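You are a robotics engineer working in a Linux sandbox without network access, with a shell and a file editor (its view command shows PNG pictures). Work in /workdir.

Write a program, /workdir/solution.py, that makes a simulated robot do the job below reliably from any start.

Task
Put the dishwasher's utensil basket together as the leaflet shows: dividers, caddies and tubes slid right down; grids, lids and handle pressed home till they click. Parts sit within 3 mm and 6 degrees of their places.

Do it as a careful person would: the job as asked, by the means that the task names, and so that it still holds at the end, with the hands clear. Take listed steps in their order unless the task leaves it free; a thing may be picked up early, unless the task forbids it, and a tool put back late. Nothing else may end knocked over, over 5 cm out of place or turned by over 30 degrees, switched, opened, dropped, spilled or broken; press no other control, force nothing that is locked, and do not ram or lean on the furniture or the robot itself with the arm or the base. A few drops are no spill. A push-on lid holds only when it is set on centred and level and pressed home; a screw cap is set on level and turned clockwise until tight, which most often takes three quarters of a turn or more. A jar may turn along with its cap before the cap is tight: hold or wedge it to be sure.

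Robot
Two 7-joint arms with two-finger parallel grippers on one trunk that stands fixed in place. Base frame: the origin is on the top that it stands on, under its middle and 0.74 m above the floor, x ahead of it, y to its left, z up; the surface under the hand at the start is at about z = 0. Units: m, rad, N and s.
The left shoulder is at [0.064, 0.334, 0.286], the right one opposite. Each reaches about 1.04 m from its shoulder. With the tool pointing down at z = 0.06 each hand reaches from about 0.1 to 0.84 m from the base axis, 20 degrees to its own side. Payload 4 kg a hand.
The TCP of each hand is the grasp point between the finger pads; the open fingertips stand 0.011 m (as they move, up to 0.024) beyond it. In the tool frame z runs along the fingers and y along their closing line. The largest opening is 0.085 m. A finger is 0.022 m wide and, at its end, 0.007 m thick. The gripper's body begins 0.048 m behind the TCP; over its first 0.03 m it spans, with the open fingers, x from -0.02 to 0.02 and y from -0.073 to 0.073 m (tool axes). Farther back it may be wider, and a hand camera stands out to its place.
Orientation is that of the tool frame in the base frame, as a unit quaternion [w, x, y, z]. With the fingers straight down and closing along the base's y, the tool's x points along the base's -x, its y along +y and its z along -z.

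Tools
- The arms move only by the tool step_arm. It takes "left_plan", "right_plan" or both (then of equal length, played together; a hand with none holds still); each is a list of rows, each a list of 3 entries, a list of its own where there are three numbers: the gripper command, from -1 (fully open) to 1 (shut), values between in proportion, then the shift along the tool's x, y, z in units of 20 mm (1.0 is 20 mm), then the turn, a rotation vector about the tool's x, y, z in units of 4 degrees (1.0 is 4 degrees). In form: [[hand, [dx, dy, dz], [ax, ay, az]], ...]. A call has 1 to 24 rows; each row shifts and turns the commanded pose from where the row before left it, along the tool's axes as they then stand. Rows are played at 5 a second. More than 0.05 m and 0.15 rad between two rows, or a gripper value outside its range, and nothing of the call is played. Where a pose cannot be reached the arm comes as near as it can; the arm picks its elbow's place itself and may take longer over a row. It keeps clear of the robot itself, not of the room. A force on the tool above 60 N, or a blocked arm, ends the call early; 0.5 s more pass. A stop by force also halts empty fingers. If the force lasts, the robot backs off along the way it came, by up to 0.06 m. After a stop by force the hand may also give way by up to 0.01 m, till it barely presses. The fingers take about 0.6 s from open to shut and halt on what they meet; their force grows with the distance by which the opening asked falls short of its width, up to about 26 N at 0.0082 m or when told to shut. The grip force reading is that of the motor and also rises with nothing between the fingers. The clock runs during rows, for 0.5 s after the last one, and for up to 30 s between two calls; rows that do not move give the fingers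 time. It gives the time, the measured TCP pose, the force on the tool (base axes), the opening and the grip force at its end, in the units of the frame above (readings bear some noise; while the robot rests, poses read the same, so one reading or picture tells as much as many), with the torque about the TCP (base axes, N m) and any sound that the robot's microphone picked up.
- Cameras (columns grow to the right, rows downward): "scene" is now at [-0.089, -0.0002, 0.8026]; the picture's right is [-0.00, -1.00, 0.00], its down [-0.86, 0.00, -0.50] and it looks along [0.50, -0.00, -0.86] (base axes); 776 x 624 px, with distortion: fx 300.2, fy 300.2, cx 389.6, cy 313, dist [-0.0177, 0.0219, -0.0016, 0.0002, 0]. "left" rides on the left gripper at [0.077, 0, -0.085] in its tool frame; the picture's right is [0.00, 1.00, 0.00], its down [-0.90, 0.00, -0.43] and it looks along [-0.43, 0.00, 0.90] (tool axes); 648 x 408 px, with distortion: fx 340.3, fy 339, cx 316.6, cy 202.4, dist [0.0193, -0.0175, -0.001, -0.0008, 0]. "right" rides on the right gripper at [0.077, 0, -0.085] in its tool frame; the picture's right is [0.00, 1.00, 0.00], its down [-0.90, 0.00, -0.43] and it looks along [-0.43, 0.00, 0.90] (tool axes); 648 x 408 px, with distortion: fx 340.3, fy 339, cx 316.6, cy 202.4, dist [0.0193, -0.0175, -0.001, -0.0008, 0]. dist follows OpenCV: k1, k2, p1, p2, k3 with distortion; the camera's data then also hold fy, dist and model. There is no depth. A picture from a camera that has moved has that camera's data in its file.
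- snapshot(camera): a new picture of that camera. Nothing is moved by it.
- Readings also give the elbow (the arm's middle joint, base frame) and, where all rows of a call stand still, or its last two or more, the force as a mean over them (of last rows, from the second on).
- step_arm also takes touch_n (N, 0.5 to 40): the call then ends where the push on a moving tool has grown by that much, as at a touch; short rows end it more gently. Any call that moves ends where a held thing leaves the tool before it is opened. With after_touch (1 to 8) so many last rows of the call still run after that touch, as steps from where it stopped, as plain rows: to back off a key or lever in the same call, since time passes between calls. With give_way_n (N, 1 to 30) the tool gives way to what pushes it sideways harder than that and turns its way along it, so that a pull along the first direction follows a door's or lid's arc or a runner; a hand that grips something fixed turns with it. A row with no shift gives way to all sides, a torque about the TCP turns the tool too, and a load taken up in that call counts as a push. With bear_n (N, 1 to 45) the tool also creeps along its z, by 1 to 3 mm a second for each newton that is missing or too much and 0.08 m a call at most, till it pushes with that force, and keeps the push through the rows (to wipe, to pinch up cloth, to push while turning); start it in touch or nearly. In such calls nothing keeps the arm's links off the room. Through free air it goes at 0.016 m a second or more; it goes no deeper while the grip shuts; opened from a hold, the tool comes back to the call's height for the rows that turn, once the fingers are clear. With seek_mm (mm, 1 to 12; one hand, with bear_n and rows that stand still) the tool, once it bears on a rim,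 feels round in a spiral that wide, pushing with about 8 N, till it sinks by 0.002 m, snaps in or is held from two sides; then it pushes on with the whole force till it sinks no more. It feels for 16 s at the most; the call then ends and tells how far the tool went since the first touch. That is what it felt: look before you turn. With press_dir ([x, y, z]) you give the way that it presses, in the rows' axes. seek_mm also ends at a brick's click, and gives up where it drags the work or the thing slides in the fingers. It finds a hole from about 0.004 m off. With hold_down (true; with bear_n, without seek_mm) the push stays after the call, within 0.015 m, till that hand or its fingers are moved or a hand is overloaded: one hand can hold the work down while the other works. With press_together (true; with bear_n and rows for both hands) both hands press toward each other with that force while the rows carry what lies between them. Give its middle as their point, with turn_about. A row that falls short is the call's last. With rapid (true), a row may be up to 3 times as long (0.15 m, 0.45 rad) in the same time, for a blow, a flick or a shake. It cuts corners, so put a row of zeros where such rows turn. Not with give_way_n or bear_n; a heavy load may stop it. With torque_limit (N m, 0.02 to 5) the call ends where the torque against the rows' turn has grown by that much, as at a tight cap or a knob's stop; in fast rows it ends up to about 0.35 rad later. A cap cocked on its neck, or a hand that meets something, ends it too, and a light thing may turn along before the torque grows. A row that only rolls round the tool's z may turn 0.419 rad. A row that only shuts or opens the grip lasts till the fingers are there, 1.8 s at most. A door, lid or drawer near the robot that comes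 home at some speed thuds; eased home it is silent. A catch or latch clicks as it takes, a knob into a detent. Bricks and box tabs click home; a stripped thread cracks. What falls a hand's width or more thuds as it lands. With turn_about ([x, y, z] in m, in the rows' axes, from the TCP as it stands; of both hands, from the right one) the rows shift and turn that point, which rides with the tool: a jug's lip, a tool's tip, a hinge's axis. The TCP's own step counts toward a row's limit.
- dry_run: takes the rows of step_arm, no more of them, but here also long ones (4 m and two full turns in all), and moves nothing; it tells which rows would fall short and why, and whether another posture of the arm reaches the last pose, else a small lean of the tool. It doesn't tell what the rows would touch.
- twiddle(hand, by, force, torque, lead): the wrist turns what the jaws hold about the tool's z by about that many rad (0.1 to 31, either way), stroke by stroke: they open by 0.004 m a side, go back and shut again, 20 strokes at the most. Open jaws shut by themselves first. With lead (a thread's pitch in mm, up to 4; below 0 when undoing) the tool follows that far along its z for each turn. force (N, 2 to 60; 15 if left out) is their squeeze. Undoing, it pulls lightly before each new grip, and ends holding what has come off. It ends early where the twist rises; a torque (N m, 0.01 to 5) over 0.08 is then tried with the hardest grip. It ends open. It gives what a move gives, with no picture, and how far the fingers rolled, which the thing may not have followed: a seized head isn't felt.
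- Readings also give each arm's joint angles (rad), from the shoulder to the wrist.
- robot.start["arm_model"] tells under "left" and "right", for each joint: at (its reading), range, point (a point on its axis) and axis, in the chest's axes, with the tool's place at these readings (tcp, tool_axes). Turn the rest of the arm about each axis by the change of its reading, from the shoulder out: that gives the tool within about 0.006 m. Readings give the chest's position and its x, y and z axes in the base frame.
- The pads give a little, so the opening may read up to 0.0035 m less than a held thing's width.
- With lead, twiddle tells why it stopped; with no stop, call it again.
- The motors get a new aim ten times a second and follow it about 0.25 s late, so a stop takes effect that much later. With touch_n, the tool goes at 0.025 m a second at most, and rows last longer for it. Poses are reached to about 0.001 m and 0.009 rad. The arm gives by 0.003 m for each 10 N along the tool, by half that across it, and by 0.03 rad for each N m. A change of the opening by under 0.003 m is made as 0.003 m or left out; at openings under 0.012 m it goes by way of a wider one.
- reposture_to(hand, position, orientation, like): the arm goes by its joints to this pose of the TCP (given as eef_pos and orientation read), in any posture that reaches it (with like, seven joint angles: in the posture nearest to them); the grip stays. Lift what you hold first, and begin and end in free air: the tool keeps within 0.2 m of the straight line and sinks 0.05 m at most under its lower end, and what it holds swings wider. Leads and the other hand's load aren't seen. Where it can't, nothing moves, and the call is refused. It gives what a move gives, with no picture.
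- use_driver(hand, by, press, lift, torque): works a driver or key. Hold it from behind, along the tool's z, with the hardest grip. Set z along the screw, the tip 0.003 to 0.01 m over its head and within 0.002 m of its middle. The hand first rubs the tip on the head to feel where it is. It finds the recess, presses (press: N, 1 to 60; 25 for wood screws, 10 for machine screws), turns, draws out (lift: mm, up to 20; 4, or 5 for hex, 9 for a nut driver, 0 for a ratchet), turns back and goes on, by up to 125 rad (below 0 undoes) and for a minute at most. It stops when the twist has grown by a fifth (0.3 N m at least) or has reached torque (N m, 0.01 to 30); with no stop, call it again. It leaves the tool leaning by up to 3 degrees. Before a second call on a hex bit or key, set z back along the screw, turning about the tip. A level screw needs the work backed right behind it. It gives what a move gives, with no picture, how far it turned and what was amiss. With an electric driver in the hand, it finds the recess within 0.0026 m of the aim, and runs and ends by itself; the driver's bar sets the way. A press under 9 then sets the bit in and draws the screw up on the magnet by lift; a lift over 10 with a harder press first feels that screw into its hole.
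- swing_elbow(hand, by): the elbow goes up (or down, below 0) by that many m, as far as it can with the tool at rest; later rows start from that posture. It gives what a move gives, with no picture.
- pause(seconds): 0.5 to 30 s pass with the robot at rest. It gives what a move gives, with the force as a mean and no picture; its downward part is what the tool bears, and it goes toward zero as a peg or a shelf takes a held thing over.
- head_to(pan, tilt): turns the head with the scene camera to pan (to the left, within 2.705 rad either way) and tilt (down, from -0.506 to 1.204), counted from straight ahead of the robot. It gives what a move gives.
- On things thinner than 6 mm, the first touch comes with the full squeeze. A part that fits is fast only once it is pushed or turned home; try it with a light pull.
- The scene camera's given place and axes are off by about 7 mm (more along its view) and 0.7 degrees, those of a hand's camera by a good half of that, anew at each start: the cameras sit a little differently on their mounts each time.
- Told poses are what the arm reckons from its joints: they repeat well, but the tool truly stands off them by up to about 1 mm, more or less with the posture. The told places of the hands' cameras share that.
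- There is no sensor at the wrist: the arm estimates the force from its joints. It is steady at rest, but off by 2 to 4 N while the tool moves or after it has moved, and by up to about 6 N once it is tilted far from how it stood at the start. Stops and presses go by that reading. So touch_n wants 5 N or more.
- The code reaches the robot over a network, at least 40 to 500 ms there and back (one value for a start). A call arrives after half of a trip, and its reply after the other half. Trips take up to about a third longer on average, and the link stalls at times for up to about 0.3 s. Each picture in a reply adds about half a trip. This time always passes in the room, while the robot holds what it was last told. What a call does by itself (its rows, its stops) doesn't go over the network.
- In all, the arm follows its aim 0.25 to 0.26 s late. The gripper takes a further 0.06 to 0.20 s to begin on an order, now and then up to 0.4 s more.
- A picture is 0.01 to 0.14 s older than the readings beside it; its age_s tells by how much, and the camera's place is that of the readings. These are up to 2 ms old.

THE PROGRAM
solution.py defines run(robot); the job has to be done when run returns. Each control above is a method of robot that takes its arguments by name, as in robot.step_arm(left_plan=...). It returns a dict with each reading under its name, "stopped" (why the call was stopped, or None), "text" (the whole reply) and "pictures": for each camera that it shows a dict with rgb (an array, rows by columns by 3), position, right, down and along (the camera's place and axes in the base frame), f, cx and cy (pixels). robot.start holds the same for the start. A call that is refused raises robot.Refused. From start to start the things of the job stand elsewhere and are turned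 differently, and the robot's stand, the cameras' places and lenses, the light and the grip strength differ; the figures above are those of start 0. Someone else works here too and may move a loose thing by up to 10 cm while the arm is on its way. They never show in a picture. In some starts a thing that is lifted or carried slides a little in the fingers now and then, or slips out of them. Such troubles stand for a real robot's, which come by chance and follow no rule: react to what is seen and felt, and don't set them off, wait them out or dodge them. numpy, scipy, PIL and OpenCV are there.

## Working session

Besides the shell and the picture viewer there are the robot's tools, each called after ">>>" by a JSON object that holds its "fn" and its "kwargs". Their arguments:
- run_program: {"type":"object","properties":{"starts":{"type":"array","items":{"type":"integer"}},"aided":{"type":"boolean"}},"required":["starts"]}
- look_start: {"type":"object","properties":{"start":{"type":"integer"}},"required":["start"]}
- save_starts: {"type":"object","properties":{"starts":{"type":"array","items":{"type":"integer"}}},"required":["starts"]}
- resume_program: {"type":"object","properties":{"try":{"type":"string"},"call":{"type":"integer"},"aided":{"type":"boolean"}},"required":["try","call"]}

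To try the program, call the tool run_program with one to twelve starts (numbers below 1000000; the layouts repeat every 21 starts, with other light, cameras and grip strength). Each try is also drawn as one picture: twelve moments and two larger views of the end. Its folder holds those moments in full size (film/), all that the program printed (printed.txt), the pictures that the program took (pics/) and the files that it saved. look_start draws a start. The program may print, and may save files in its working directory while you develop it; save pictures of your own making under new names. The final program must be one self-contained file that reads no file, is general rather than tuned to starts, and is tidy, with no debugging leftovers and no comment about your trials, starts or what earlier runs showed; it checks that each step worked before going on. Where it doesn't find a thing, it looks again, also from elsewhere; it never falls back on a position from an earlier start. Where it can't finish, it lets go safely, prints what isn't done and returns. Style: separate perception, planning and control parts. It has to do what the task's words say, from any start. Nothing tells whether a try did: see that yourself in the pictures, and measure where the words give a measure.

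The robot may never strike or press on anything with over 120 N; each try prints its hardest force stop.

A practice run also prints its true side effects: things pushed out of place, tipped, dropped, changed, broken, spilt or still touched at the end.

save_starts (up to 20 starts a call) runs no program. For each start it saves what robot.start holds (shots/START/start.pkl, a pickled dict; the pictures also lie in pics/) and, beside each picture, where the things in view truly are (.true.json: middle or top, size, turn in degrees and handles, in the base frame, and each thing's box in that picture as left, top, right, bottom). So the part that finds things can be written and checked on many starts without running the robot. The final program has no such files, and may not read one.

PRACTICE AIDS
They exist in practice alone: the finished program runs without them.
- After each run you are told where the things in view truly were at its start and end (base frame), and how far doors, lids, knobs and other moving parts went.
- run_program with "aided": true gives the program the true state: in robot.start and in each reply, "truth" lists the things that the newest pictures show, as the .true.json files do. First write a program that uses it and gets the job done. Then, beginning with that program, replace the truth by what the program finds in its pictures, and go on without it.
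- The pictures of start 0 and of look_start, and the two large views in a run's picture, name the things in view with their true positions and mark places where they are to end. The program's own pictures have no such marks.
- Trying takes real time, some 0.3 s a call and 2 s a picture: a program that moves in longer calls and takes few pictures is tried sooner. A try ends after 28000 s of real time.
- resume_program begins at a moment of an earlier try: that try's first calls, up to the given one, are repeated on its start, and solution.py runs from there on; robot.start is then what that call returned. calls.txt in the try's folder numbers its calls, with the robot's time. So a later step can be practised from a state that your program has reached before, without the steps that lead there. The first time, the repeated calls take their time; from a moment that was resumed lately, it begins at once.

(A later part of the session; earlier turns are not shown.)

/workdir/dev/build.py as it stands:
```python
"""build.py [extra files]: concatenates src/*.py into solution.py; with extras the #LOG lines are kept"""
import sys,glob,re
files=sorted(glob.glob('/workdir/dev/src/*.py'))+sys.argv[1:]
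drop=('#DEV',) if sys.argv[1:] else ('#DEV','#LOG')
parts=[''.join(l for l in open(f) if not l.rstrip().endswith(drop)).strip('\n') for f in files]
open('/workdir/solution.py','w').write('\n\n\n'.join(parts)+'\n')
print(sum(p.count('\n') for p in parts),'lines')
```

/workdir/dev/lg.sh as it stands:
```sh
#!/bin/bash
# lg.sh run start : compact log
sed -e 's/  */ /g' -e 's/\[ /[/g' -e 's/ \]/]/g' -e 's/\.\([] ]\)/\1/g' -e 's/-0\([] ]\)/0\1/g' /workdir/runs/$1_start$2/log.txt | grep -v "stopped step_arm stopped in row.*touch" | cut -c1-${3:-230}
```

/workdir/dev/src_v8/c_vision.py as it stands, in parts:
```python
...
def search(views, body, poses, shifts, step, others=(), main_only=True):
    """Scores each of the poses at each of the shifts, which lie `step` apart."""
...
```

>>> {"fn": "run_program", "kwargs": {"starts": [100,101,102,103,105,106], "aided": true}}

```text
start 100: the program ran to its end; ended at 1392 s after 677 calls; force stops 0; side effects: none; picture: runs/036_start100/film.png
truly, at the start (base frame, m): utensil basket middle [0.427, 0.082, 0.05], turned -96.0 degrees; basket divider middle [0.416, 0.5, 0.052], turned -87.0 degrees; side caddy middle [0.277, 0.627, 0.035], turned 11.0 degrees; chopstick tube middle [0.456, -0.14, 0.044], turned -180.0 degrees; basket divider middle [0.42, 0.425, 0.052], turned -87.0 degrees; side caddy middle [0.315, 0.355, 0.039], turned -46.0 degrees; chopstick tube middle [0.456, -0.22, 0.044], turned -180.0 degrees; caddy lid middle [0.36, -0.18, 0.017], turned -90.0 degrees; fork grid middle [0.245, -0.102, 0.017], turned -90.0 degrees; spoon grid middle [0.172, -0.178, 0.016], turned -74.0 degrees; caddy lid middle [0.36, -0.258, 0.017], turned -90.0 degrees; fork grid middle [0.245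, -0.258, 0.017], turned -90.0 degrees; spoon grid middle [0.37, -0.102, 0.017], turned -90.0 degrees; basket handle middle [0.424, 0.349, 0.082], turned -87.0 degrees; utensil basket leaflet middle [0.635, 0.057, 0.133], turned -91.0 degrees; grid tray middle [0.34, -0.18, 0.006], turned -90.0 degrees
truly, at the end (base frame, m): utensil basket middle [0.426, 0.117, 0.05], turned -97.0 degrees; basket divider middle [0.423, 0.065, 0.052], turned -97.0 degrees; side caddy middle [0.413, -0.013, 0.035], turned -97.0 degrees; chopstick tube middle [0.363, 0.073, 0.04], turned 173.0 degrees; basket divider middle [0.436, 0.169, 0.052], turned -97.0 degrees; side caddy middle [0.446, 0.246, 0.035], turned 83.0 degrees; chopstick tube middle [0.375, 0.177, 0.04], turned 173.0 degrees; caddy lid middle [0.413, -0.016, 0.075], turned 83.0 degrees; fork grid middle [0.42, 0.04, 0.105], turned 83.0 degrees; spoon grid middle [0.433, 0.143, 0.105], turned -97.0 degrees; caddy lid middle [0.447, 0.25, 0.075], turned -97.0 degrees; fork grid middle [0.439, 0.194, 0.105], turned -97.0 degrees; spoon grid middle [0.426, 0.091, 0.105], turned -97.0 degrees; basket handle middle [0.429, 0.117, 0.082], turned -97.0 degrees; checked napkin middle [0.13, -0.519, 0.017], its own corners [[0.077, -0.516, 0.025], [0.139, -0.607, 0.003], [0.106, -0.561, 0.032], [0.07, -0.408, 0.003]], 19% lying open; divider tray middle [0.36, 0.422, 0.012], turned -87.0 degrees
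The basket is put together.

start 101: the program ran to its end; ended at 1575 s after 711 calls; force stops 0; side effects: none; picture: runs/036_start101/film.png
truly, at the start (base frame, m): utensil basket middle [0.433, 0.177, 0.05], turned -75.0 degrees; basket divider middle [0.404, 0.518, 0.052], turned -91.0 degrees; side caddy middle [0.29, 0.512, 0.039], turned 118.0 degrees; chopstick tube middle [0.457, -0.158, 0.044], turned 179.0 degrees; basket divider middle [0.404, 0.443, 0.052], turned -91.0 degrees; side caddy middle [0.222, 0.371, 0.039], turned 83.0 degrees; chopstick tube middle [0.456, -0.238, 0.044], turned 179.0 degrees; caddy lid middle [0.361, -0.197, 0.017], turned -91.0 degrees; fork grid middle [0.247, -0.117, 0.017], turned -91.0 degrees; spoon grid middle [0.246, -0.194, 0.017], turned -91.0 degrees; caddy lid middle [0.36, -0.275, 0.017], turned -91.0 degrees; fork grid middle [0.245, -0.272, 0.017], turned -91.0 degrees; spoon grid middle [0.372, -0.119, 0.017], turned -91.0 degrees; basket handle middle [0.403, 0.367, 0.082], turned -91.0 degrees; utensil basket leaflet middle [0.631, 0.136, 0.133], turned -89.0 degrees; grid tray middle [0.341, -0.196, 0.006], turned -91.0 degrees
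truly, at the end (base frame, m): utensil basket middle [0.413, 0.152, 0.05], turned -76.0 degrees; basket divider middle [0.404, 0.203, 0.052], turned -76.0 degrees; side caddy middle [0.449, 0.026, 0.035], turned -76.0 degrees; chopstick tube middle [0.37, 0.088, 0.04], turned -166.0 degrees; basket divider middle [0.429, 0.102, 0.052], turned 104.0 degrees; side caddy middle [0.386, 0.28, 0.035], turned 104.0 degrees; chopstick tube middle [0.345, 0.189, 0.04], turned -166.0 degrees; caddy lid middle [0.45, 0.023, 0.075], turned 104.0 degrees; fork grid middle [0.436, 0.077, 0.105], turned -76.0 degrees; spoon grid middle [0.411, 0.178, 0.105], turned 104.0 degrees; caddy lid middle [0.385, 0.283, 0.075], turned -76.0 degrees; fork grid middle [0.398, 0.228, 0.105], turned 104.0 degrees; spoon grid middle [0.423, 0.128, 0.105], turned -76.0 degrees; basket handle middle [0.417, 0.153, 0.082], turned 104.0 degrees; checked napkin middle [0.13, -0.519, 0.017], its own corners [[0.077, -0.516, 0.025], [0.139, -0.607, 0.003], [0.106, -0.561, 0.032], [0.07, -0.408, 0.003]], 19% lying open; divider tray middle [0.344, 0.444, 0.012], turned -91.0 degrees
The basket is put together.

start 102: the program ran to its end; ended at 1297 s after 653 calls; force stops 0; side effects: none; picture: runs/036_start102/film.png
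truly, at the start (base frame, m): utensil basket middle [0.452, 0.128, 0.05], turned -94.0 degrees; basket divider middle [0.404, 0.521, 0.052], turned -95.0 degrees; side caddy middle [0.254, 0.514, 0.039], turned -5.0 degrees; chopstick tube middle [0.456, -0.14, 0.044], turned -180.0 degrees; basket divider middle [0.398, 0.447, 0.052], turned -95.0 degrees; side caddy middle [0.269, 0.416, 0.039], turned 139.0 degrees; chopstick tube middle [0.456, -0.22, 0.044], turned -180.0 degrees; caddy lid middle [0.36, -0.18, 0.017], turned -90.0 degrees; fork grid middle [0.245, -0.102, 0.017], turned -90.0 degrees; spoon grid middle [0.245, -0.18, 0.017], turned -90.0 degrees; caddy lid middle [0.36, -0.258, 0.017], turned -90.0 degrees; fork grid middle [0.245, -0.258, 0.017], turned -90.0 degrees; spoon grid middle [0.37, -0.102, 0.017], turned -90.0 degrees; basket handle middle [0.392, 0.371, 0.082], turned -95.0 degrees; utensil basket leaflet middle [0.623, 0.118, 0.133], turned -90.0 degrees; grid tray middle [0.34, -0.18, 0.006], turned -90.0 degrees
truly, at the end (base frame, m): utensil basket middle [0.452, 0.127, 0.05], turned -94.0 degrees; basket divider middle [0.459, 0.179, 0.052], turned 86.0 degrees; side caddy middle [0.447, -0.003, 0.035], turned -94.0 degrees; chopstick tube middle [0.391, 0.079, 0.04], turned 176.0 degrees; basket divider middle [0.452, 0.075, 0.052], turned 86.0 degrees; side caddy middle [0.464, 0.257, 0.035], turned 86.0 degrees; chopstick tube middle [0.398, 0.183, 0.04], turned 176.0 degrees; caddy lid middle [0.447, -0.007, 0.075], turned -94.0 degrees; fork grid middle [0.45, 0.049, 0.105], turned 86.0 degrees; spoon grid middle [0.457, 0.153, 0.105], turned 86.0 degrees; caddy lid middle [0.464, 0.261, 0.075], turned -94.0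 degrees; fork grid middle [0.46, 0.205, 0.105], turned -94.0 degrees; spoon grid middle [0.453, 0.101, 0.105], turned -94.0 degrees; basket handle middle [0.455, 0.127, 0.082], turned 86.0 degrees; checked napkin middle [0.13, -0.519, 0.017], its own corners [[0.077, -0.516, 0.025], [0.139, -0.607, 0.003], [0.106, -0.561, 0.032], [0.07, -0.408, 0.003]], 19% lying open; divider tray middle [0.338, 0.452, 0.012], turned -95.0 degrees
The basket is put together.

start 103: the program ran to its end; ended at 1157 s after 637 calls; force stops 0; side effects: none; picture: runs/036_start103/film.png
truly, at the start (base frame, m): utensil basket middle [0.429, 0.133, 0.05], turned -84.0 degrees; basket divider middle [0.398, 0.521, 0.052], turned -87.0 degrees; side caddy middle [0.294, 0.5, 0.039], turned -118.0 degrees; chopstick tube middle [0.456, -0.14, 0.044], turned -180.0 degrees; basket divider middle [0.402, 0.446, 0.052], turned -87.0 degrees; side caddy middle [0.222, 0.354, 0.039], turned 88.0 degrees; chopstick tube middle [0.456, -0.22, 0.044], turned -180.0 degrees; caddy lid middle [0.36, -0.18, 0.017], turned -90.0 degrees; fork grid middle [0.245, -0.102, 0.017], turned -90.0 degrees; spoon grid middle [0.245, -0.18, 0.017], turned -90.0 degrees; caddy lid middle [0.36, -0.258, 0.017], turned -90.0 degrees; fork grid middle [0.245, -0.258, 0.017], turned -90.0 degrees; spoon grid middle [0.37, -0.102, 0.017], turned -90.0 degrees; basket handle middle [0.405, 0.37, 0.082], turned -87.0 degrees; utensil basket leaflet middle [0.628, 0.164, 0.133], turned -88.0 degrees; grid tray middle [0.34, -0.18, 0.006], turned -90.0 degrees
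truly, at the end (base frame, m): utensil basket middle [0.426, 0.133, 0.05], turned -84.0 degrees; basket divider middle [0.423, 0.185, 0.052], turned 96.0 degrees; side caddy middle [0.444, 0.003, 0.035], turned -84.0 degrees; chopstick tube middle [0.374, 0.075, 0.04], turned -174.0 degrees; basket divider middle [0.435, 0.082, 0.052], turned 96.0 degrees; side caddy middle [0.415, 0.263, 0.035], turned 96.0 degrees; chopstick tube middle [0.362, 0.179, 0.04], turned -174.0 degrees; caddy lid middle [0.414, 0.267, 0.075], turned -84.0 degrees; fork grid middle [0.438, 0.056, 0.105], turned 96.0 degrees; spoon grid middle [0.426, 0.159, 0.105], turned 96.0 degrees; caddy lid middle [0.444, 0.0, 0.075], turned -84.0 degrees; fork grid middle [0.42, 0.211, 0.105], turned -84.0 degrees; spoon grid middle [0.432, 0.107, 0.105], turned 96.0 degrees; basket handle middle [0.429, 0.133, 0.082], turned 96.0 degrees; checked napkin middle [0.13, -0.519, 0.017], its own corners [[0.077, -0.516, 0.025], [0.139, -0.607, 0.003], [0.106, -0.561, 0.032], [0.07, -0.408, 0.003]], 19% lying open; divider tray middle [0.342, 0.444, 0.012], turned -87.0 degrees
The basket is put together.

start 105: the program ran to its end; ended at 1363 s after 726 calls; force stops 0; side effects: none; picture: runs/036_start105/film.png
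truly, at the start (base frame, m): utensil basket middle [0.424, 0.058, 0.05], turned -107.0 degrees; basket divider middle [0.413, 0.401, 0.052], turned -99.0 degrees; side caddy middle [0.273, 0.426, 0.039], turned -96.0 degrees; chopstick tube middle [0.456, -0.24, 0.044], turned -180.0 degrees; basket divider middle [0.401, 0.327, 0.052], turned -99.0 degrees; side caddy middle [0.285, 0.279, 0.039], turned 145.0 degrees; chopstick tube middle [0.456, -0.32, 0.044], turned -180.0 degrees; caddy lid middle [0.36, -0.28, 0.017], turned -90.0 degrees; fork grid middle [0.245, -0.202, 0.017], turned -90.0 degrees; spoon grid middle [0.245, -0.28, 0.017], turned -90.0 degrees; caddy lid middle [0.36, -0.358, 0.017], turned -90.0 degrees; fork grid middle [0.245, -0.358, 0.017], turned -90.0 degrees; spoon grid middle [0.37, -0.202, 0.017], turned -90.0 degrees; basket handle middle [0.388, 0.252, 0.082], turned -99.0 degrees; utensil basket leaflet middle [0.64, 0.035, 0.133], turned -90.0 degrees; grid tray middle [0.34, -0.28, 0.006], turned -90.0 degrees
truly, at the end (base frame, m): utensil basket middle [0.42, 0.018, 0.05], turned -107.0 degrees; basket divider middle [0.408, -0.034, 0.052], turned 73.0 degrees; side caddy middle [0.463, 0.141, 0.035], turned 72.0 degrees; chopstick tube middle [0.381, 0.084, 0.04], turned 163.0 degrees; basket divider middle [0.438, 0.066, 0.052], turned -107.0 degrees; side caddy middle [0.385, -0.109, 0.035], turned -107.0 degrees; chopstick tube middle [0.35, -0.015, 0.04], turned 163.0 degrees; caddy lid middle [0.384, -0.112, 0.075], turned 73.0 degrees; fork grid middle [0.4, -0.058, 0.105], turned -108.0 degrees; spoon grid middle [0.431, 0.041, 0.105], turned 73.0 degrees; caddy lid middle [0.464, 0.144, 0.075], turned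 -108.0 degrees; fork grid middle [0.447, 0.091, 0.105], turned -107.0 degrees; spoon grid middle [0.416, -0.008, 0.105], turned -107.0 degrees; basket handle middle [0.424, 0.016, 0.082], turned -107.0 degrees; checked napkin middle [0.13, -0.619, 0.017], its own corners [[0.077, -0.616, 0.025], [0.139, -0.707, 0.003], [0.106, -0.661, 0.032], [0.07, -0.508, 0.003]], 19% lying open; divider tray middle [0.342, 0.338, 0.012], turned -99.0 degrees
The basket is put together.

start 106: the program ran to its end; ended at 1274 s after 615 calls; force stops 0; side effects: none; picture: runs/036_start106/film.png
truly, at the start (base frame, m): utensil basket middle [0.448, 0.058, 0.05], turned -92.0 degrees; basket divider middle [0.4, 0.475, 0.052], turned -90.0 degrees; side caddy middle [0.277, 0.484, 0.039], turned -168.0 degrees; chopstick tube middle [0.456, -0.19, 0.044], turned -180.0 degrees; basket divider middle [0.4, 0.4, 0.052], turned -90.0 degrees; side caddy middle [0.246, 0.329, 0.039], turned 176.0 degrees; chopstick tube middle [0.456, -0.27, 0.044], turned -180.0 degrees; caddy lid middle [0.36, -0.23, 0.017], turned -90.0 degrees; fork grid middle [0.245, -0.152, 0.017], turned -90.0 degrees; spoon grid middle [0.148, -0.248, 0.013], turned 175.0 degrees; caddy lid middle [0.36, -0.308, 0.017], turned -90.0 degrees; fork grid middle [0.245, -0.308, 0.017], turned -90.0 degrees; spoon grid middle [0.37, -0.152, 0.017], turned -90.0 degrees; basket handle middle [0.4, 0.324, 0.082], turned -90.0 degrees; utensil basket leaflet middle [0.626, 0.105, 0.133], turned -87.0 degrees; grid tray middle [0.34, -0.23, 0.006], turned -90.0 degrees
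truly, at the end (base frame, m): utensil basket middle [0.447, 0.06, 0.05], turned -92.0 degrees; basket divider middle [0.453, 0.112, 0.052], turned 88.0 degrees; side caddy middle [0.445, -0.071, 0.035], turned -92.0 degrees; chopstick tube middle [0.387, 0.01, 0.04], turned 178.0 degrees; basket divider middle [0.448, 0.007, 0.052], turned 88.0 degrees; side caddy middle [0.456, 0.19, 0.035], turned 87.0 degrees; chopstick tube middle [0.391, 0.114, 0.04], turned 178.0 degrees; caddy lid middle [0.456, 0.194, 0.075], turned 87.0 degrees; fork grid middle [0.447, -0.019, 0.105], turned -93.0 degrees; spoon grid middle [0.452, 0.085, 0.105], turned 87.0 degrees; caddy lid middle [0.445, -0.075, 0.075], turned 87.0 degrees; fork grid middle [0.454, 0.137, 0.105], turned -92.0 degrees; spoon grid middle [0.449, 0.033, 0.105], turned -92.0 degrees; basket handle middle [0.45, 0.059, 0.082], turned -92.0 degrees; checked napkin middle [0.13, -0.569, 0.017], its own corners [[0.077, -0.566, 0.025], [0.139, -0.657, 0.003], [0.106, -0.611, 0.032], [0.07, -0.458, 0.003]], 19% lying open; divider tray middle [0.34, 0.399, 0.012], turned -90.0 degrees
The basket is put together.
```

```bash
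cd /workdir/dev; ls ../runs/036_start100 ../runs/036_start100/film | head -30; for s in 100 101 102 103 105 106; do echo "--- $s"; grep -E "TROUBLE|GIVEN|tip out|drag|slide basket|pressed on|Traceback|cpu|heard|stopped|short|entry [a-z]" ../runs/036_start$s/log.txt | cut -c1-150; done; du -sh ../runs; df -h /workdir | tail -1
```

```text
../runs/036_start100:
calls.txt
film
film.png
log.txt
pics
printed.txt
shots.pkl
solution.py

../runs/036_start100/film:
00_0s.png
01_53s.png
02_105s.png
03_152s.png
04_259s.png
05_329s.png
06_464s.png
07_576s.png
08_796s.png
09_1096s.png
10_1216s.png
11_1392s.png
--- 100
 159.8 c56 p17 slide basket left [ 0. 35.  0.  0.  0.  0.]
 491.7 c207 p47 TROUBLE the fingers didn't close on the spoon grid
1148.7 c540 p118    short right step_arm [0.1 0.3 3.8 0.1 0.1 0.1] [ 0.94  0.95  0.02  1.03 -0.15  0.96 -2.56] 
1391.9 c677 p149 cpu 130
--- 101
 156.9 c56 p17 slide basket left [-15. -25.   0.   0.   0.   0.]
 370.3 c141 p35    stopped step_arm stopped in row 7 (left hand): the held thing left the tool; the commanded pose is now the measured one [-1.1 -0.8 
 370.3 c141 p35 TROUBLE the divider slipped out of the fingers
 644.8 c261 p61 TROUBLE the spoon grid isn't as it was
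1574.8 c710 p155 cpu 116
--- 102
1051.6 c514 p117    short right step_arm [ 0.6  0.2  3.9  0.1  0.3 -0.1] [ 0.85  0.92 -0.01  1.15 -0.33  0.77 -2.29] 
1296.5 c653 p148 cpu 101
--- 103
1157.1 c637 p138 cpu 96
--- 105
 146.3 c56 p17 slide basket left [  0. -35.   0.   0.   0.   0.]
1291.6 c678 p159   entry stopped in row 24 (left hand): [ 4.5 -0.1 92.7 -2.6 -0.1  1.7]
1363.1 c726 p173 cpu 122
--- 106
1034.0 c479 p105    short right step_arm [0.1 0.  3.7 0.  0.  0. ] [ 0.85  0.88  0.    1.2  -0.19  0.9  -2.36] 
1273.5 c615 p136 cpu 100
9.2G	../runs
/dev/vda        252G   11G   71G  14% /
```

```bash
cd /workdir/dev && ./lg.sh 036 100 150 | grep -v recheck | awk '$1>440 && $1<560'; echo; ./lg.sh 036 105 150 | awk '$1>1235'
```

```text
 443.0 c186 p44 pressed True
 449.3 c192 p46 seat 0.65 [0 0.1 0.5 -0.8 0.3 -0.1] truth[0.7, 1.2, 0.3, 0.4] tilt 0
 449.3 c192 p46 == spoon grid left from [0.172 -0.177 0.017] PINCH47 lean 1 cost 3.5
 449.3 c192 p46 route right 2
 459.5 c195 p46 route left 2
 476.3 c200 p47 see spoon grid 0.59 [0.1 0 0.5 0.2 -0.4 -0.4] truth[0.3, 0.9, 1.7, 0.2] tilt 4
 487.7 c205 p47 gripped 0.0353 [0.1 -0.6 2.6 0 -0.1 -0.1]
 487.7 c205 p47 missed 0.0353 [0.1 -0.6 2.6 0 -0.1 -0.1]
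 491.7 c207 p47 TROUBLE the fingers didn't close on the spoon grid
 494.9 c209 p47 route left 2
 515.7 c222 p51 world basket(427,118,59|-96) leaflet(613,59,133|-1) caddy(278,627,33|10) caddy(315,354,39|-46) tube(456,-139,44|-180) tube(455,-219,44
 515.7 c222 p51 == spoon grid right from [0.171 -0.177 0.018] PINCH33 lean 20 cost 2.7
 515.7 c222 p51 route left 2
 537.3 c229 p52 see spoon grid 0.7 [1.5 0.1 -0.9 -0.3 -0.2 0.3] truth[1.7, 1.1, 1.6, -0.3] tilt 4
 544.0 c232 p52 gripped 0.0339 [-0.3 0.3 0 -0.1 0.1 0.1]
 545.4 c233 p52 -> STOPOVER [0.24 0.06 0] 0 0.0

1243.5 c647 p150 see handle 0.67 [1.3 1.7 -0.8 -0.6 -0.7 -0.2] truth[0.2, 1.7, -1.4, -0.6] tilt 0
1246.2 c650 p151 see handle 0.81 [0.2 -0.8 -1.1 -0.3 -0.2 0.2] truth[0.1, 1.3, -2.5, -0.4] tilt 0
1252.4 c653 p151 gripped 0.0096 [-0.5 0.1 0.2 -0.2 0 -0.1]
1253.8 c654 p151 -> seat [0 0 0.004] 180 0.0
1265.3 c658 p151 watcher [0.36 -0.11 0.29]
1268.2 c662 p153 work [0.83 0.72] held [-1.1 1.2 -2.9 -0.2 -1.1 0.7] host [0.8 0.4 0.3 0 0 0.2]
1274.4 c667 p155 work [0.75 0.71] held [0.3 0.1 -0.5 0 0.2 1.8] host [-0.5 -0.1 0 0 0 0]
1274.4 c667 p155 miss [-0.8 0.4 -0.6 0.1 -0.2 -1.9]
1279.5 c672 p157 work [0.77 0.71] held [-0.1 0.3 -0.5 0 0 1.5] host [0 0 0.1 0 0 0]
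1279.5 c672 p157 miss [-1.1 1.3 0.7 0.4 0.4 0.2]
1284.6 c677 p159 work [0.77 0.7] held [-0.3 -0.5 -0.1 0.3 -0.1 2] host [-0.2 0 0 0 0 0]
1284.6 c677 p159 miss [0 -0.2 -0.8 0.3 0.7 -0.3]
1291.6 c678 p159 entry stopped in row 24 (left hand): [4.5 -0.1 92.7 -2.6 -0.1 1.7]
1295.8 c683 p161 work [0.77 0.72] held [-1.4 -0.6 -0.7 0.4 -0.5 1.6] host [-0.7 -2 0 0 0 0.5]
1301.0 c688 p163 work [0.75 0.68] held [-0.1 -0.6 -0.3 0.3 0 1.8] host [0.1 0.2 0 0 0 0]
1301.0 c688 p163 miss [-2.7 0.2 0 0.2 0.4 -1.5]
1306.2 c693 p165 work [0.76 0.71] held [0.4 -1.8 0 0.8 0.2 1.7] host [-0.3 -0.3 0 0 0 0]
1306.2 c693 p165 miss [-1 0.3 0 0.1 0.3 -0.1]
1311.2 c698 p167 work [0.76 0.71] held [-0.2 -0.6 -0.6 0.4 -0.1 1] host [0.1 0.3 0 0 0 -0.1]
1311.2 c698 p167 miss [1.4 -0.5 0.6 -0.1 -0.1 0.8]
1316.2 c703 p169 work [0.75 0.72] held [-0.1 -1.6 0.7 0.7 0.2 1.8] host [0.1 -0.2 0 0 0 0.1]
1316.2 c703 p169 miss [-0.1 0.1 -1.2 0 0.2 -1]
1321.2 c708 p171 work [0.76 0.71] held [0.2 -1.7 0.4 0.8 0.3 1.7] host [0.1 -0.1 0 0 0 0]
1321.2 c708 p171 miss [-1 0.2 -0.3 0.2 0.3 -0.1]
1330.1 c710 p171 entry None [4.4 0.9 88.1 0.4 -0.8 1.9]
1338.4 c712 p171 down 0.5 [-2.1 1.1 3]
1345.5 c718 p171 pressed True
1351.8 c724 p173 seat 0.64 [-0.5 0.1 -0.8 0.3 0.2 0.4] truth[-0.1, 2.0, -0.6, -0.1] tilt 0
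1363.1 c726 p173 cpu 122
```

```bash
cd /workdir/dev && cat > stat1.py <<'EOF'
import glob,re,sys,collections
import numpy as np
part=sys.argv[1]
for f in sorted(glob.glob('/workdir/runs/0[1-9]*_start*/log.txt')):
    run=int(f.split('/')[3][:3])
    if run<int(sys.argv[2]): continue
    cur=None; out=[]; held=None; n=0
    for l in open(f):
        m=re.search(r'== (.*?) (left|right) from',l)
        if m: cur=m.group(1); n=0
        if cur!=part: continue
        if ' work ' in l: held=re.search(r'held (\[.*?\])',l).group(1); n+=1
        if ' entry ' in l: out.append((n,'ok' if 'None' in l else 'STOP', re.sub(r'\s+',' ',held), re.sub(r'\s+',' ',re.findall(r'\[.*?\]',l)[-1])))
    if out and (len(sys.argv)<4 or any(o[1]=='STOP' for o in out)): print(f.split('/')[3], *[' '.join(map(str,o)) for o in out], sep=' | ')
EOF
python3 stat1.py handle 18; for p in divider caddy tube "caddy lid" "spoon grid" "fork grid"; do echo "== $p"; python3 stat1.py "$p" 18 stop | cut -c1-330; done
```

```text
018_start0 | 3 ok [-0.1 0.8 -1.2 -0.3 -0.2 0.1] [-0. -1.4 86.8 -0.1 0.2 -0. ]
018_start10 | 2 ok [ 0. 0.4 -0.5 -0. -0. 0. ] [-0.2 0.2 87.4 -0.3 0.2 0.1]
018_start7 | 4 ok [-0.2 0.1 -0.6 -0.1 -0.1 0.2] [ 1. -1.9 87.9 -0.2 -0.2 -0.1]
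018_start9 | 5 ok [-0.1 0.2 -0.9 0.2 -0.1 0.2] [-1.5 -1.8 86.1 -0.3 -0.2 0.4]
023_start21 | 3 ok [-0.2 -1.2 -1.4 0.2 -0.2 -0.1] [-0.3 -0.4 87. -0.2 0.1 -0.1]
023_start22 | 3 ok [-0.1 0.6 -0.1 0. 0.1 0.3] [ 0.3 -2.3 88.5 -0.1 0. -0. ]
023_start23 | 3 STOP [-0.1 -0.8 -0.4 0.7 -0.2 0.1] [ -2.8 -0. 100.6 3.9 0.2 -0.3] | 7 ok [-0.2 -0.4 -0.7 0.5 -0.2 0.1] [-2.1 -3.2 86.3 -0.4 0.5 -0.1]
023_start34 | 3 ok [ 0.2 -0.1 -0.6 -0. -0. -1.4] [ 0. -0.3 87.1 0.1 -0. -1.8]
023_start35 | 3 ok [ 0. 0.5 -1.1 0.1 -0. 0.1] [ 1.2 2.5 87.3 0.1 -0.1 0.1]
023_start36 | 3 ok [-0.1 1.4 -0.1 -0.3 -0. 0.4] [ 0.6 -1.1 88. 0.4 0. -0. ]
026_start30 | 2 ok [-0.2 1.5 -0.5 -0.4 -0.2 0.2] [ 0.4 0.9 86.3 -0.1 -0.1 0.1]
026_start33 | 4 ok [-0.1 -0.2 0.5 -0. 0.1 -0.6] [ 0.2 0.5 88.3 0.4 0. -0.7]
026_start38 | 3 ok [-0.1 -1.3 -0.7 0.3 -0.1 0.4] [-0.8 2.4 86.9 -0. 0.3 0. ]
027_start33 | 3 ok [-0.1 -0.1 0.2 -0. 0. -0.7] [-0.3 0.4 87.7 -0. 0.3 -0.4]
035_start24 | 3 ok [ 0.2 0.1 -0.6 -0.1 0.1 -0.1] [-1.3 -1.5 86.7 0.2 0.1 -0.1]
035_start25 | 3 ok [-0.2 -0.1 -0.9 -0. -0.2 0. ] [-0.5 -1.2 87. -0.3 -0.1 0.1]
035_start28 | 2 ok [ 0. -0.2 -0.9 0.4 -0.1 0.2] [ 0.7 -0.7 86.1 -0. -0.2 -0. ]
035_start35 | 3 ok [-0.2 0.6 0. 0.1 -0.1 0.2] [ 0.4 -2.8 86.5 -0.4 0. -0.2]
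036_start100 | 3 ok [-0.4 0.2 -1.6 0.2 -0.3 0.4] [ 1.8 -1.4 85.9 0. -0.1 0.2]
036_start101 | 3 ok [-0.1 0.7 -0.6 0. -0.1 0.1] [ 0.6 -1.3 86.5 0.2 -0. 0.2]
036_start102 | 2 ok [ 0.2 -0.3 -1.1 0. 0. 0. ] [-1. 0.2 86.3 0.3 0.1 0.1]
036_start103 | 2 ok [ 0.3 0.9 -0.6 -0.3 0.1 0.2] [ 0.4 -0.8 85.2 -0.2 -0.1 -0.1]
036_start105 | 4 STOP [-0.3 -0.5 -0.1 0.3 -0.1 2. ] [ 4.5 -0.1 92.7 -2.6 -0.1 1.7] | 10 ok [ 0.2 -1.7 0.4 0.8 0.3 1.7] [ 4.4 0.9 88.1 0.4 -0.8 1.9]
036_start106 | 3 ok [ 0.1 -1.7 -0.7 0.3 0.1 0.2] [-1.2 0. 87.2 0.3 0. -0. ]
== divider
021_start17 | 3 ok [-0.5 -0.7 1. 0. 0. -0.2] [-1.3 1.8 87.9 0.2 0.1 -0. ] | 6 ok [-0.4 -0.6 0.6 -0. 0. -0.3] [ 0.1 1.9 87. -0.1 -0.2 -0. ] | 9 ok [-0.3 -0.6 0.6 -0. 0.1 -0.1] [-0.6 2.2 87.4 0.3 0.2 -0. ] | 13 ok [-0.4 -0.6 1. -0. 0.1 -0.1] [-0.6 2.4 87.1 -0.4 -0.1 -0.1] | 17 ok [-0. -0.6 0.4 -0. 0.2 -0.1] [-0.7 4. 88.1 -0.2 -0. 
021_start19 | 3 STOP [-0.1 -2.5 1.1 2.2 0.1 0.2] [ -0.6 -1.2 101.7 -3.5 -1.9 0.7] | 7 STOP [-0.4 -2.4 1.7 2.1 0.2 0.4] [ -0.1 -1.7 102.2 -3. -2.5 0.5] | 13 STOP [-0.9 -2.3 2. 2.1 0.1 0.3] [ 1.4 0.9 102.5 -3.3 -1.9 1.1] | 16 STOP [-1.2 -2.4 2.4 2. -0.1 0.5] [ -0.3 -2.5 103.8 -3.6 -2.1 0.5] | 22 STOP [-0.1 -2.3 1. 2.1 0. 0.2] [ 0.
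026_start31 | 2 ok [-0.2 0.3 0.6 -0.1 0.1 -0. ] [ 0.4 0.7 87.1 -0.1 -0.2 -0.1] | 2 STOP [-0.2 -0.2 0.1 0. 0.1 0. ] [ -0. -0.9 102.1 -3.4 -0. -0.2] | 5 STOP [-0.1 -0.1 0.5 -0. 0.1 0. ] [ 0.8 -1.1 102.1 -3.9 -0.1 0.4] | 8 STOP [-0.2 -0.2 0.6 0. 0.1 -0. ] [ 0.8 -1.4 102.5 -4.2 -0. -0.2] | 11 STOP [-0.1 -0.3 0.6 0. 0.1 -0. ] [ -1.4 
== caddy
026_start37 | 3 ok [ 0.1 0.2 0.3 -0. 0. -0.1] [-1.4 1.6 51.4 0.2 0.1 0.1] | 4 STOP [-0. 0.2 0. -0.1 0.1 0.1] [ 2.4 1.9 56.3 0. -0.2 0.2] | 7 ok [ 0.1 0.4 0.1 -0.1 0. 0. ] [ 0.9 1.7 51.5 -0.2 0.2 -0.4]
== tube
== caddy lid
029_start31 | 7 STOP [ 0.3 -0.4 0.1 0. 0.1 -0.3] [ 1.3 1.6 71.2 0.1 0.4 -0.1] | 14 STOP [ 0.1 -0.6 0.3 0.1 -0.1 -0.3] [ 0.4 1.6 70.9 -0.1 -0. 1.7] | 21 STOP [ 0.1 -0.5 -0.2 0. 0.2 -0.2] [ 0. 4.2 71.3 -0.1 0.2 0.3] | 28 STOP [-0.3 -0.5 0.2 0.2 0.1 -0.2] [ 0.8 4.1 70.9 -0. 0. 0.9] | 35 STOP [-0.1 -0.6 -0.1 0.1 0.1 -0.2] [ 0.8 6.2 
== spoon grid
026_start31 | 3 STOP [ 0. -0.2 -0.1 0.1 0.5 0.1] [ 0.9 0.9 6.8 0.4 0.1 -0.2] | 6 STOP [ 0. -0.1 -0.1 0. 0.4 0.1] [ 1.7 0.9 8.2 -0.5 -0.5 0.3] | 9 ok [-0.1 -0.1 -0.1 -0. 0.3 0. ] [ 2.4 0.5 2.9 0.2 -0.4 0. ] | 3 ok [-0. -0.2 -0.2 -0.1 0.1 0. ] [ 2. 1.1 2.9 -0. 0.3 0.3]
== fork grid
026_start31 | 3 ok [ 0. 0.1 0.1 0. 0. -0.1] [-0.9 1.3 3.4 -0.2 0.1 -0. ] | 4 STOP [ 0.2 -0.1 0.2 0.2 -0.1 0. ] [ 2.1 0.7 14.4 -0.1 -0.4 -0.2] | 7 STOP [-0. -0.1 0.3 -0. -0.1 0. ] [ 1. -0.1 14.2 0.1 -0.1 0.4] | 12 STOP [ 0. -0.1 0.3 -0.1 -0.1 0. ] [ 0.1 0.7 14. -0.1 0.2 0.2] | 16 STOP [ 0. -0.2 0.1 0. -0.1 0. ] [ 1.4 0.7 14.1 0. 
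```

```bash
cd /workdir/dev && cp -r src src_v9 && echo "dict(seed=21, prob=dict(default=0, divider=0.75), until='spoon grid', when=(3,11), to=('in','in','rim'))" > cfg.txt && python3 build.py exp/log.py exp/inject.py
```

```text
3052 lines
```

>>> {"fn": "run_program", "kwargs": {"starts": [2,5,8,10,14,18], "aided": true}}

```text
start 2: the program ran to its end; ended at 694 s after 277 calls; force stops 0; side effects: none; picture: runs/037_start2/film.png
truly, at the start (base frame, m): utensil basket middle [0.416, 0.052, 0.05], turned 66.0 degrees; basket divider middle [0.424, 0.438, 0.052], turned -91.0 degrees; chopstick tube middle [0.456, -0.19, 0.044], turned -180.0 degrees; basket divider middle [0.423, 0.363, 0.052], turned -91.0 degrees; side caddy middle [0.274, 0.31, 0.039], turned -1.0 degrees; chopstick tube middle [0.456, -0.27, 0.044], turned -180.0 degrees; caddy lid middle [0.36, -0.23, 0.017], turned -90.0 degrees; fork grid middle [0.186, -0.162, 0.017], turned 79.0 degrees; spoon grid middle [0.245, -0.23, 0.017], turned -90.0 degrees; caddy lid middle [0.36, -0.308, 0.017], turned -90.0 degrees; fork grid middle [0.245, -0.308, 0.017], turned -90.0 degrees; spoon grid middle [0.37, -0.152, 0.017], turned -90.0 degrees; basket handle middle [0.422, 0.287, 0.082], turned -91.0 degrees; utensil basket leaflet middle [0.64, 0.085, 0.133], turned -90.0 degrees; grid tray middle [0.34, -0.23, 0.006], turned -90.0 degrees
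truly, at the end (base frame, m): utensil basket middle [0.418, 0.052, 0.05], turned 66.0 degrees; basket divider middle [0.436, 0.1, 0.052], turned -114.0 degrees; side caddy middle [0.238, 0.581, 0.035], turned 141.0 degrees; chopstick tube middle [0.456, -0.19, 0.044], turned 180.0 degrees; basket divider middle [0.393, 0.006, 0.052], turned -114.0 degrees; side caddy middle [0.274, 0.309, 0.039], turned -1.0 degrees; chopstick tube middle [0.456, -0.27, 0.044], turned 180.0 degrees; caddy lid middle [0.36, -0.23, 0.017], turned -90.0 degrees; fork grid middle [0.186, -0.162, 0.017], turned 79.0 degrees; spoon grid middle [0.245, -0.23, 0.017], turned -90.0 degrees; caddy lid middle [0.36, -0.308, 0.017], turned -90.0 degrees; fork grid middle [0.245, -0.308, 0.017], turned -90.0 degrees; spoon grid middle [0.37, -0.152, 0.017], turned -90.0 degrees; basket handle middle [0.422, 0.286, 0.082], turned -91.0 degrees; checked napkin middle [0.13, -0.569, 0.017], its own corners [[0.077, -0.566, 0.025], [0.139, -0.657, 0.003], [0.106, -0.611, 0.032], [0.07, -0.458, 0.003]], 19% lying open; divider tray middle [0.363, 0.363, 0.012], turned -91.0 degrees
Not done: spoon grid, spoon grid, fork grid, fork grid, caddy, caddy, caddy lid, caddy lid, tube, tube, handle

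start 5: the program ran to its end; ended at 618 s after 270 calls; force stops 0; side effects: none; picture: runs/037_start5/film.png
truly, at the start (base frame, m): utensil basket middle [0.436, 0.136, 0.05], turned -82.0 degrees; basket divider middle [0.398, 0.47, 0.052], turned -93.0 degrees; side caddy middle [0.256, 0.45, 0.039], turned 50.0 degrees; chopstick tube middle [0.456, -0.19, 0.044], turned -180.0 degrees; basket divider middle [0.394, 0.395, 0.052], turned -93.0 degrees; side caddy middle [0.247, 0.364, 0.039], turned -85.0 degrees; chopstick tube middle [0.456, -0.27, 0.044], turned -180.0 degrees; caddy lid middle [0.36, -0.23, 0.017], turned -90.0 degrees; fork grid middle [0.143, -0.153, 0.013], turned 164.0 degrees; spoon grid middle [0.245, -0.23, 0.017], turned -90.0 degrees; caddy lid middle [0.36, -0.308, 0.017], turned -90.0 degrees; fork grid middle [0.245, -0.308, 0.017], turned -90.0 degrees; spoon grid middle [0.37, -0.152, 0.017], turned -90.0 degrees; basket handle middle [0.389, 0.319, 0.082], turned -93.0 degrees; grid tray middle [0.34, -0.23, 0.006], turned -90.0 degrees; utensil basket leaflet middle [0.612, 0.052, 0.133], turned -90.0 degrees
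truly, at the end (base frame, m): utensil basket middle [0.437, 0.097, 0.05], turned -82.0 degrees; basket divider middle [0.448, 0.046, 0.052], turned -82.0 degrees; side caddy middle [0.256, 0.451, 0.039], turned 50.0 degrees; chopstick tube middle [0.456, -0.19, 0.044], turned -180.0 degrees; basket divider middle [0.269, 0.025, 0.002], turned -75.0 degrees; side caddy middle [0.247, 0.365, 0.039], turned -85.0 degrees; chopstick tube middle [0.456, -0.27, 0.044], turned -180.0 degrees; caddy lid middle [0.36, -0.23, 0.017], turned -90.0 degrees; fork grid middle [0.143, -0.153, 0.013], turned 164.0 degrees; spoon grid middle [0.245, -0.23, 0.017], turned -90.0 degrees; caddy lid middle [0.36, -0.308, 0.017], turned -90.0 degrees; fork grid middle [0.245, -0.308, 0.017], turned -90.0 degrees; spoon grid middle [0.37, -0.152, 0.017], turned -90.0 degrees; basket handle middle [0.389, 0.321, 0.082], turned -93.0 degrees; checked napkin middle [0.13, -0.569, 0.017], its own corners [[0.077, -0.566, 0.025], [0.139, -0.657, 0.003], [0.106, -0.611, 0.032], [0.07, -0.458, 0.003]], 19% lying open; divider tray middle [0.334, 0.4, 0.012], turned -93.0 degrees
Not done: spoon grid, spoon grid, fork grid, fork grid, caddy, caddy, tube, tube, handle

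start 8: the program ran to its end; ended at 781 s after 331 calls; force stops 0; side effects: none; picture: runs/037_start8/film.png
truly, at the start (base frame, m): utensil basket middle [0.451, 0.161, 0.05], turned -92.0 degrees; basket divider middle [0.384, 0.519, 0.052], turned -89.0 degrees; side caddy middle [0.236, 0.495, 0.039], turned 1.0 degrees; chopstick tube middle [0.456, -0.14, 0.044], turned -180.0 degrees; basket divider middle [0.386, 0.444, 0.052], turned -89.0 degrees; side caddy middle [0.265, 0.413, 0.039], turned -130.0 degrees; chopstick tube middle [0.456, -0.22, 0.044], turned -180.0 degrees; caddy lid middle [0.36, -0.18, 0.017], turned -90.0 degrees; fork grid middle [0.245, -0.102, 0.017], turned -90.0 degrees; spoon grid middle [0.245, -0.18, 0.017], turned -90.0 degrees; caddy lid middle [0.36, -0.258, 0.017], turned -90.0 degrees; fork grid middle [0.245, -0.258, 0.017], turned -90.0 degrees; spoon grid middle [0.37, -0.102, 0.017], turned -90.0 degrees; basket handle middle [0.388, 0.368, 0.082], turned -89.0 degrees; grid tray middle [0.34, -0.18, 0.006], turned -90.0 degrees; utensil basket leaflet middle [0.63, 0.224, 0.133], turned -89.0 degrees
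truly, at the end (base frame, m): utensil basket middle [0.452, 0.151, 0.05], turned -92.0 degrees; basket divider middle [0.454, 0.098, 0.052], turned 88.0 degrees; side caddy middle [0.236, 0.494, 0.039], turned 1.0 degrees; chopstick tube middle [0.456, -0.14, 0.044], turned -180.0 degrees; basket divider middle [0.457, 0.202, 0.052], turned 88.0 degrees; side caddy middle [0.265, 0.412, 0.039], turned -130.0 degrees; chopstick tube middle [0.456, -0.22, 0.044], turned -180.0 degrees; caddy lid middle [0.36, -0.18, 0.017], turned -90.0 degrees; fork grid middle [0.245, -0.102, 0.017], turned -90.0 degrees; spoon grid middle [0.245, -0.18, 0.017], turned -90.0 degrees; caddy lid middle [0.36, -0.258, 0.017], turned -90.0 degrees; fork grid middle [0.245, -0.258, 0.017], turned -90.0 degrees; spoon grid middle [0.37, -0.102, 0.017], turned -90.0 degrees; basket handle middle [0.387, 0.366, 0.082], turned -89.0 degrees; checked napkin middle [0.13, -0.519, 0.017], its own corners [[0.077, -0.516, 0.025], [0.139, -0.607, 0.003], [0.106, -0.561, 0.032], [0.07, -0.408, 0.003]], 19% lying open; divider tray middle [0.326, 0.441, 0.012], turned -89.0 degrees
Not done: spoon grid, spoon grid, fork grid, fork grid, caddy, caddy, caddy lid, caddy lid, tube, tube, handle

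start 10: the program ran to its end; ended at 616 s after 225 calls; force stops 0; side effects: none; picture: runs/037_start10/film.png
truly, at the start (base frame, m): utensil basket middle [0.457, 0.091, 0.05], turned 93.0 degrees; basket divider middle [0.392, 0.521, 0.052], turned -94.0 degrees; side caddy middle [0.259, 0.528, 0.039], turned 152.0 degrees; chopstick tube middle [0.456, -0.14, 0.044], turned -180.0 degrees; basket divider middle [0.387, 0.446, 0.052], turned -94.0 degrees; side caddy middle [0.27, 0.377, 0.039], turned -47.0 degrees; chopstick tube middle [0.456, -0.22, 0.044], turned -180.0 degrees; caddy lid middle [0.36, -0.18, 0.017], turned -90.0 degrees; fork grid middle [0.081, -0.12, 0.013], turned 11.0 degrees; spoon grid middle [0.245, -0.18, 0.017], turned -90.0 degrees; caddy lid middle [0.36, -0.258, 0.017], turned -90.0 degrees; fork grid middle [0.245, -0.258, 0.017], turned -90.0 degrees; spoon grid middle [0.37, -0.102, 0.017], turned -90.0 degrees; basket handle middle [0.382, 0.37, 0.082], turned -94.0 degrees; utensil basket leaflet middle [0.627, 0.167, 0.133], turned -90.0 degrees; grid tray middle [0.34, -0.18, 0.006], turned -90.0 degrees
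truly, at the end (base frame, m): utensil basket middle [0.442, 0.112, 0.05], turned 93.0 degrees; basket divider middle [0.436, 0.163, 0.052], turned 93.0 degrees; side caddy middle [0.259, 0.528, 0.039], turned 152.0 degrees; chopstick tube middle [0.456, -0.14, 0.044], turned -180.0 degrees; basket divider middle [0.44, 0.059, 0.052], turned -88.0 degrees; side caddy middle [0.27, 0.377, 0.039], turned -47.0 degrees; chopstick tube middle [0.456, -0.22, 0.044], turned -180.0 degrees; caddy lid middle [0.36, -0.18, 0.017], turned -90.0 degrees; fork grid middle [0.081, -0.12, 0.013], turned 11.0 degrees; spoon grid middle [0.245, -0.18, 0.017], turned -90.0 degrees; caddy lid middle [0.36, -0.258, 0.017], turned -90.0 degrees; fork grid middle [0.245, -0.258, 0.017], turned -90.0 degrees; spoon grid middle [0.37, -0.102, 0.017], turned -90.0 degrees; basket handle middle [0.382, 0.37, 0.082], turned -94.0 degrees; checked napkin middle [0.13, -0.519, 0.017], its own corners [[0.077, -0.516, 0.025], [0.139, -0.607, 0.003], [0.106, -0.561, 0.032], [0.07, -0.408, 0.003]], 19% lying open; divider tray middle [0.327, 0.45, 0.012], turned -94.0 degrees
Not done: spoon grid, spoon grid, fork grid, fork grid, caddy, caddy, caddy lid, caddy lid, tube, tube, handle

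start 14: the program ran to its end; ended at 483 s after 181 calls; force stops 0; side effects: none; picture: runs/037_start14/film.png
truly, at the start (base frame, m): utensil basket middle [0.437, 0.142, 0.05], turned -78.0 degrees; basket divider middle [0.403, 0.521, 0.052], turned -90.0 degrees; side caddy middle [0.291, 0.52, 0.039], turned 8.0 degrees; chopstick tube middle [0.456, -0.14, 0.044], turned -180.0 degrees; basket divider middle [0.403, 0.446, 0.052], turned -90.0 degrees; side caddy middle [0.284, 0.407, 0.039], turned 159.0 degrees; chopstick tube middle [0.456, -0.22, 0.044], turned -180.0 degrees; caddy lid middle [0.36, -0.18, 0.017], turned -90.0 degrees; fork grid middle [0.245, -0.102, 0.017], turned -90.0 degrees; spoon grid middle [0.245, -0.18, 0.017], turned -90.0 degrees; caddy lid middle [0.36, -0.258, 0.017], turned -90.0 degrees; fork grid middle [0.245, -0.258, 0.017], turned -90.0 degrees; spoon grid middle [0.37, -0.102, 0.017], turned -90.0 degrees; basket handle middle [0.403, 0.37, 0.082], turned -90.0 degrees; utensil basket leaflet middle [0.63, 0.105, 0.133], turned -89.0 degrees; grid tray middle [0.34, -0.18, 0.006], turned -90.0 degrees
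truly, at the end (base frame, m): utensil basket middle [0.437, 0.142, 0.05], turned -78.0 degrees; basket divider middle [0.452, 0.092, 0.052], turned 102.0 degrees; side caddy middle [0.292, 0.52, 0.039], turned 8.0 degrees; chopstick tube middle [0.456, -0.14, 0.044], turned -180.0 degrees; basket divider middle [0.43, 0.194, 0.052], turned -78.0 degrees; side caddy middle [0.284, 0.407, 0.039], turned 159.0 degrees; chopstick tube middle [0.456, -0.22, 0.044], turned -180.0 degrees; caddy lid middle [0.36, -0.18, 0.017], turned -90.0 degrees; fork grid middle [0.245, -0.102, 0.017], turned -90.0 degrees; spoon grid middle [0.245, -0.18, 0.017], turned -90.0 degrees; caddy lid middle [0.36, -0.258, 0.017], turned -90.0 degrees; fork grid middle [0.245, -0.258, 0.017], turned -90.0 degrees; spoon grid middle [0.37, -0.102, 0.017], turned -90.0 degrees; basket handle middle [0.403, 0.369, 0.082], turned -90.0 degrees; checked napkin middle [0.13, -0.519, 0.017], its own corners [[0.077, -0.516, 0.025], [0.139, -0.607, 0.003], [0.106, -0.561, 0.032], [0.07, -0.408, 0.003]], 19% lying open; divider tray middle [0.343, 0.446, 0.012], turned -90.0 degrees
Not done: spoon grid, spoon grid, fork grid, fork grid, caddy, caddy, caddy lid, caddy lid, tube, tube, handle

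start 18: the program ran to its end; ended at 677 s after 279 calls; force stops 0; side effects: none; picture: runs/037_start18/film.png
truly, at the start (base frame, m): utensil basket middle [0.452, 0.128, 0.05], turned -94.0 degrees; basket divider middle [0.404, 0.521, 0.052], turned -95.0 degrees; side caddy middle [0.254, 0.514, 0.039], turned -5.0 degrees; chopstick tube middle [0.456, -0.14, 0.044], turned -180.0 degrees; basket divider middle [0.398, 0.447, 0.052], turned -95.0 degrees; side caddy middle [0.269, 0.416, 0.039], turned 139.0 degrees; chopstick tube middle [0.456, -0.22, 0.044], turned -180.0 degrees; caddy lid middle [0.36, -0.18, 0.017], turned -90.0 degrees; fork grid middle [0.245, -0.102, 0.017], turned -90.0 degrees; spoon grid middle [0.245, -0.18, 0.017], turned -90.0 degrees; caddy lid middle [0.36, -0.258, 0.017], turned -90.0 degrees; fork grid middle [0.245, -0.258, 0.017], turned -90.0 degrees; spoon grid middle [0.37, -0.102, 0.017], turned -90.0 degrees; basket handle middle [0.392, 0.371, 0.082], turned -95.0 degrees; utensil basket leaflet middle [0.623, 0.118, 0.133], turned -90.0 degrees; grid tray middle [0.34, -0.18, 0.006], turned -90.0 degrees
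truly, at the end (base frame, m): utensil basket middle [0.445, 0.131, 0.05], turned -96.0 degrees; basket divider middle [0.454, 0.182, 0.052], turned 84.0 degrees; side caddy middle [0.254, 0.513, 0.039], turned -5.0 degrees; chopstick tube middle [0.456, -0.14, 0.044], turned -180.0 degrees; basket divider middle [0.444, 0.079, 0.052], turned 84.0 degrees; side caddy middle [0.269, 0.415, 0.039], turned 139.0 degrees; chopstick tube middle [0.456, -0.22, 0.044], turned -180.0 degrees; caddy lid middle [0.36, -0.18, 0.017], turned -90.0 degrees; fork grid middle [0.245, -0.102, 0.017], turned -90.0 degrees; spoon grid middle [0.245, -0.18, 0.017], turned -90.0 degrees; caddy lid middle [0.36, -0.258, 0.017], turned -90.0 degrees; fork grid middle [0.245, -0.258, 0.017], turned -90.0 degrees; spoon grid middle [0.37, -0.102, 0.017], turned -90.0 degrees; basket handle middle [0.391, 0.37, 0.082], turned -95.0 degrees; checked napkin middle [0.13, -0.519, 0.017], its own corners [[0.077, -0.516, 0.025], [0.139, -0.607, 0.003], [0.106, -0.561, 0.032], [0.07, -0.408, 0.003]], 19% lying open; divider tray middle [0.338, 0.451, 0.012], turned -95.0 degrees
Not done: spoon grid, spoon grid, fork grid, fork grid, caddy, caddy, caddy lid, caddy lid, tube, tube, handle
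```

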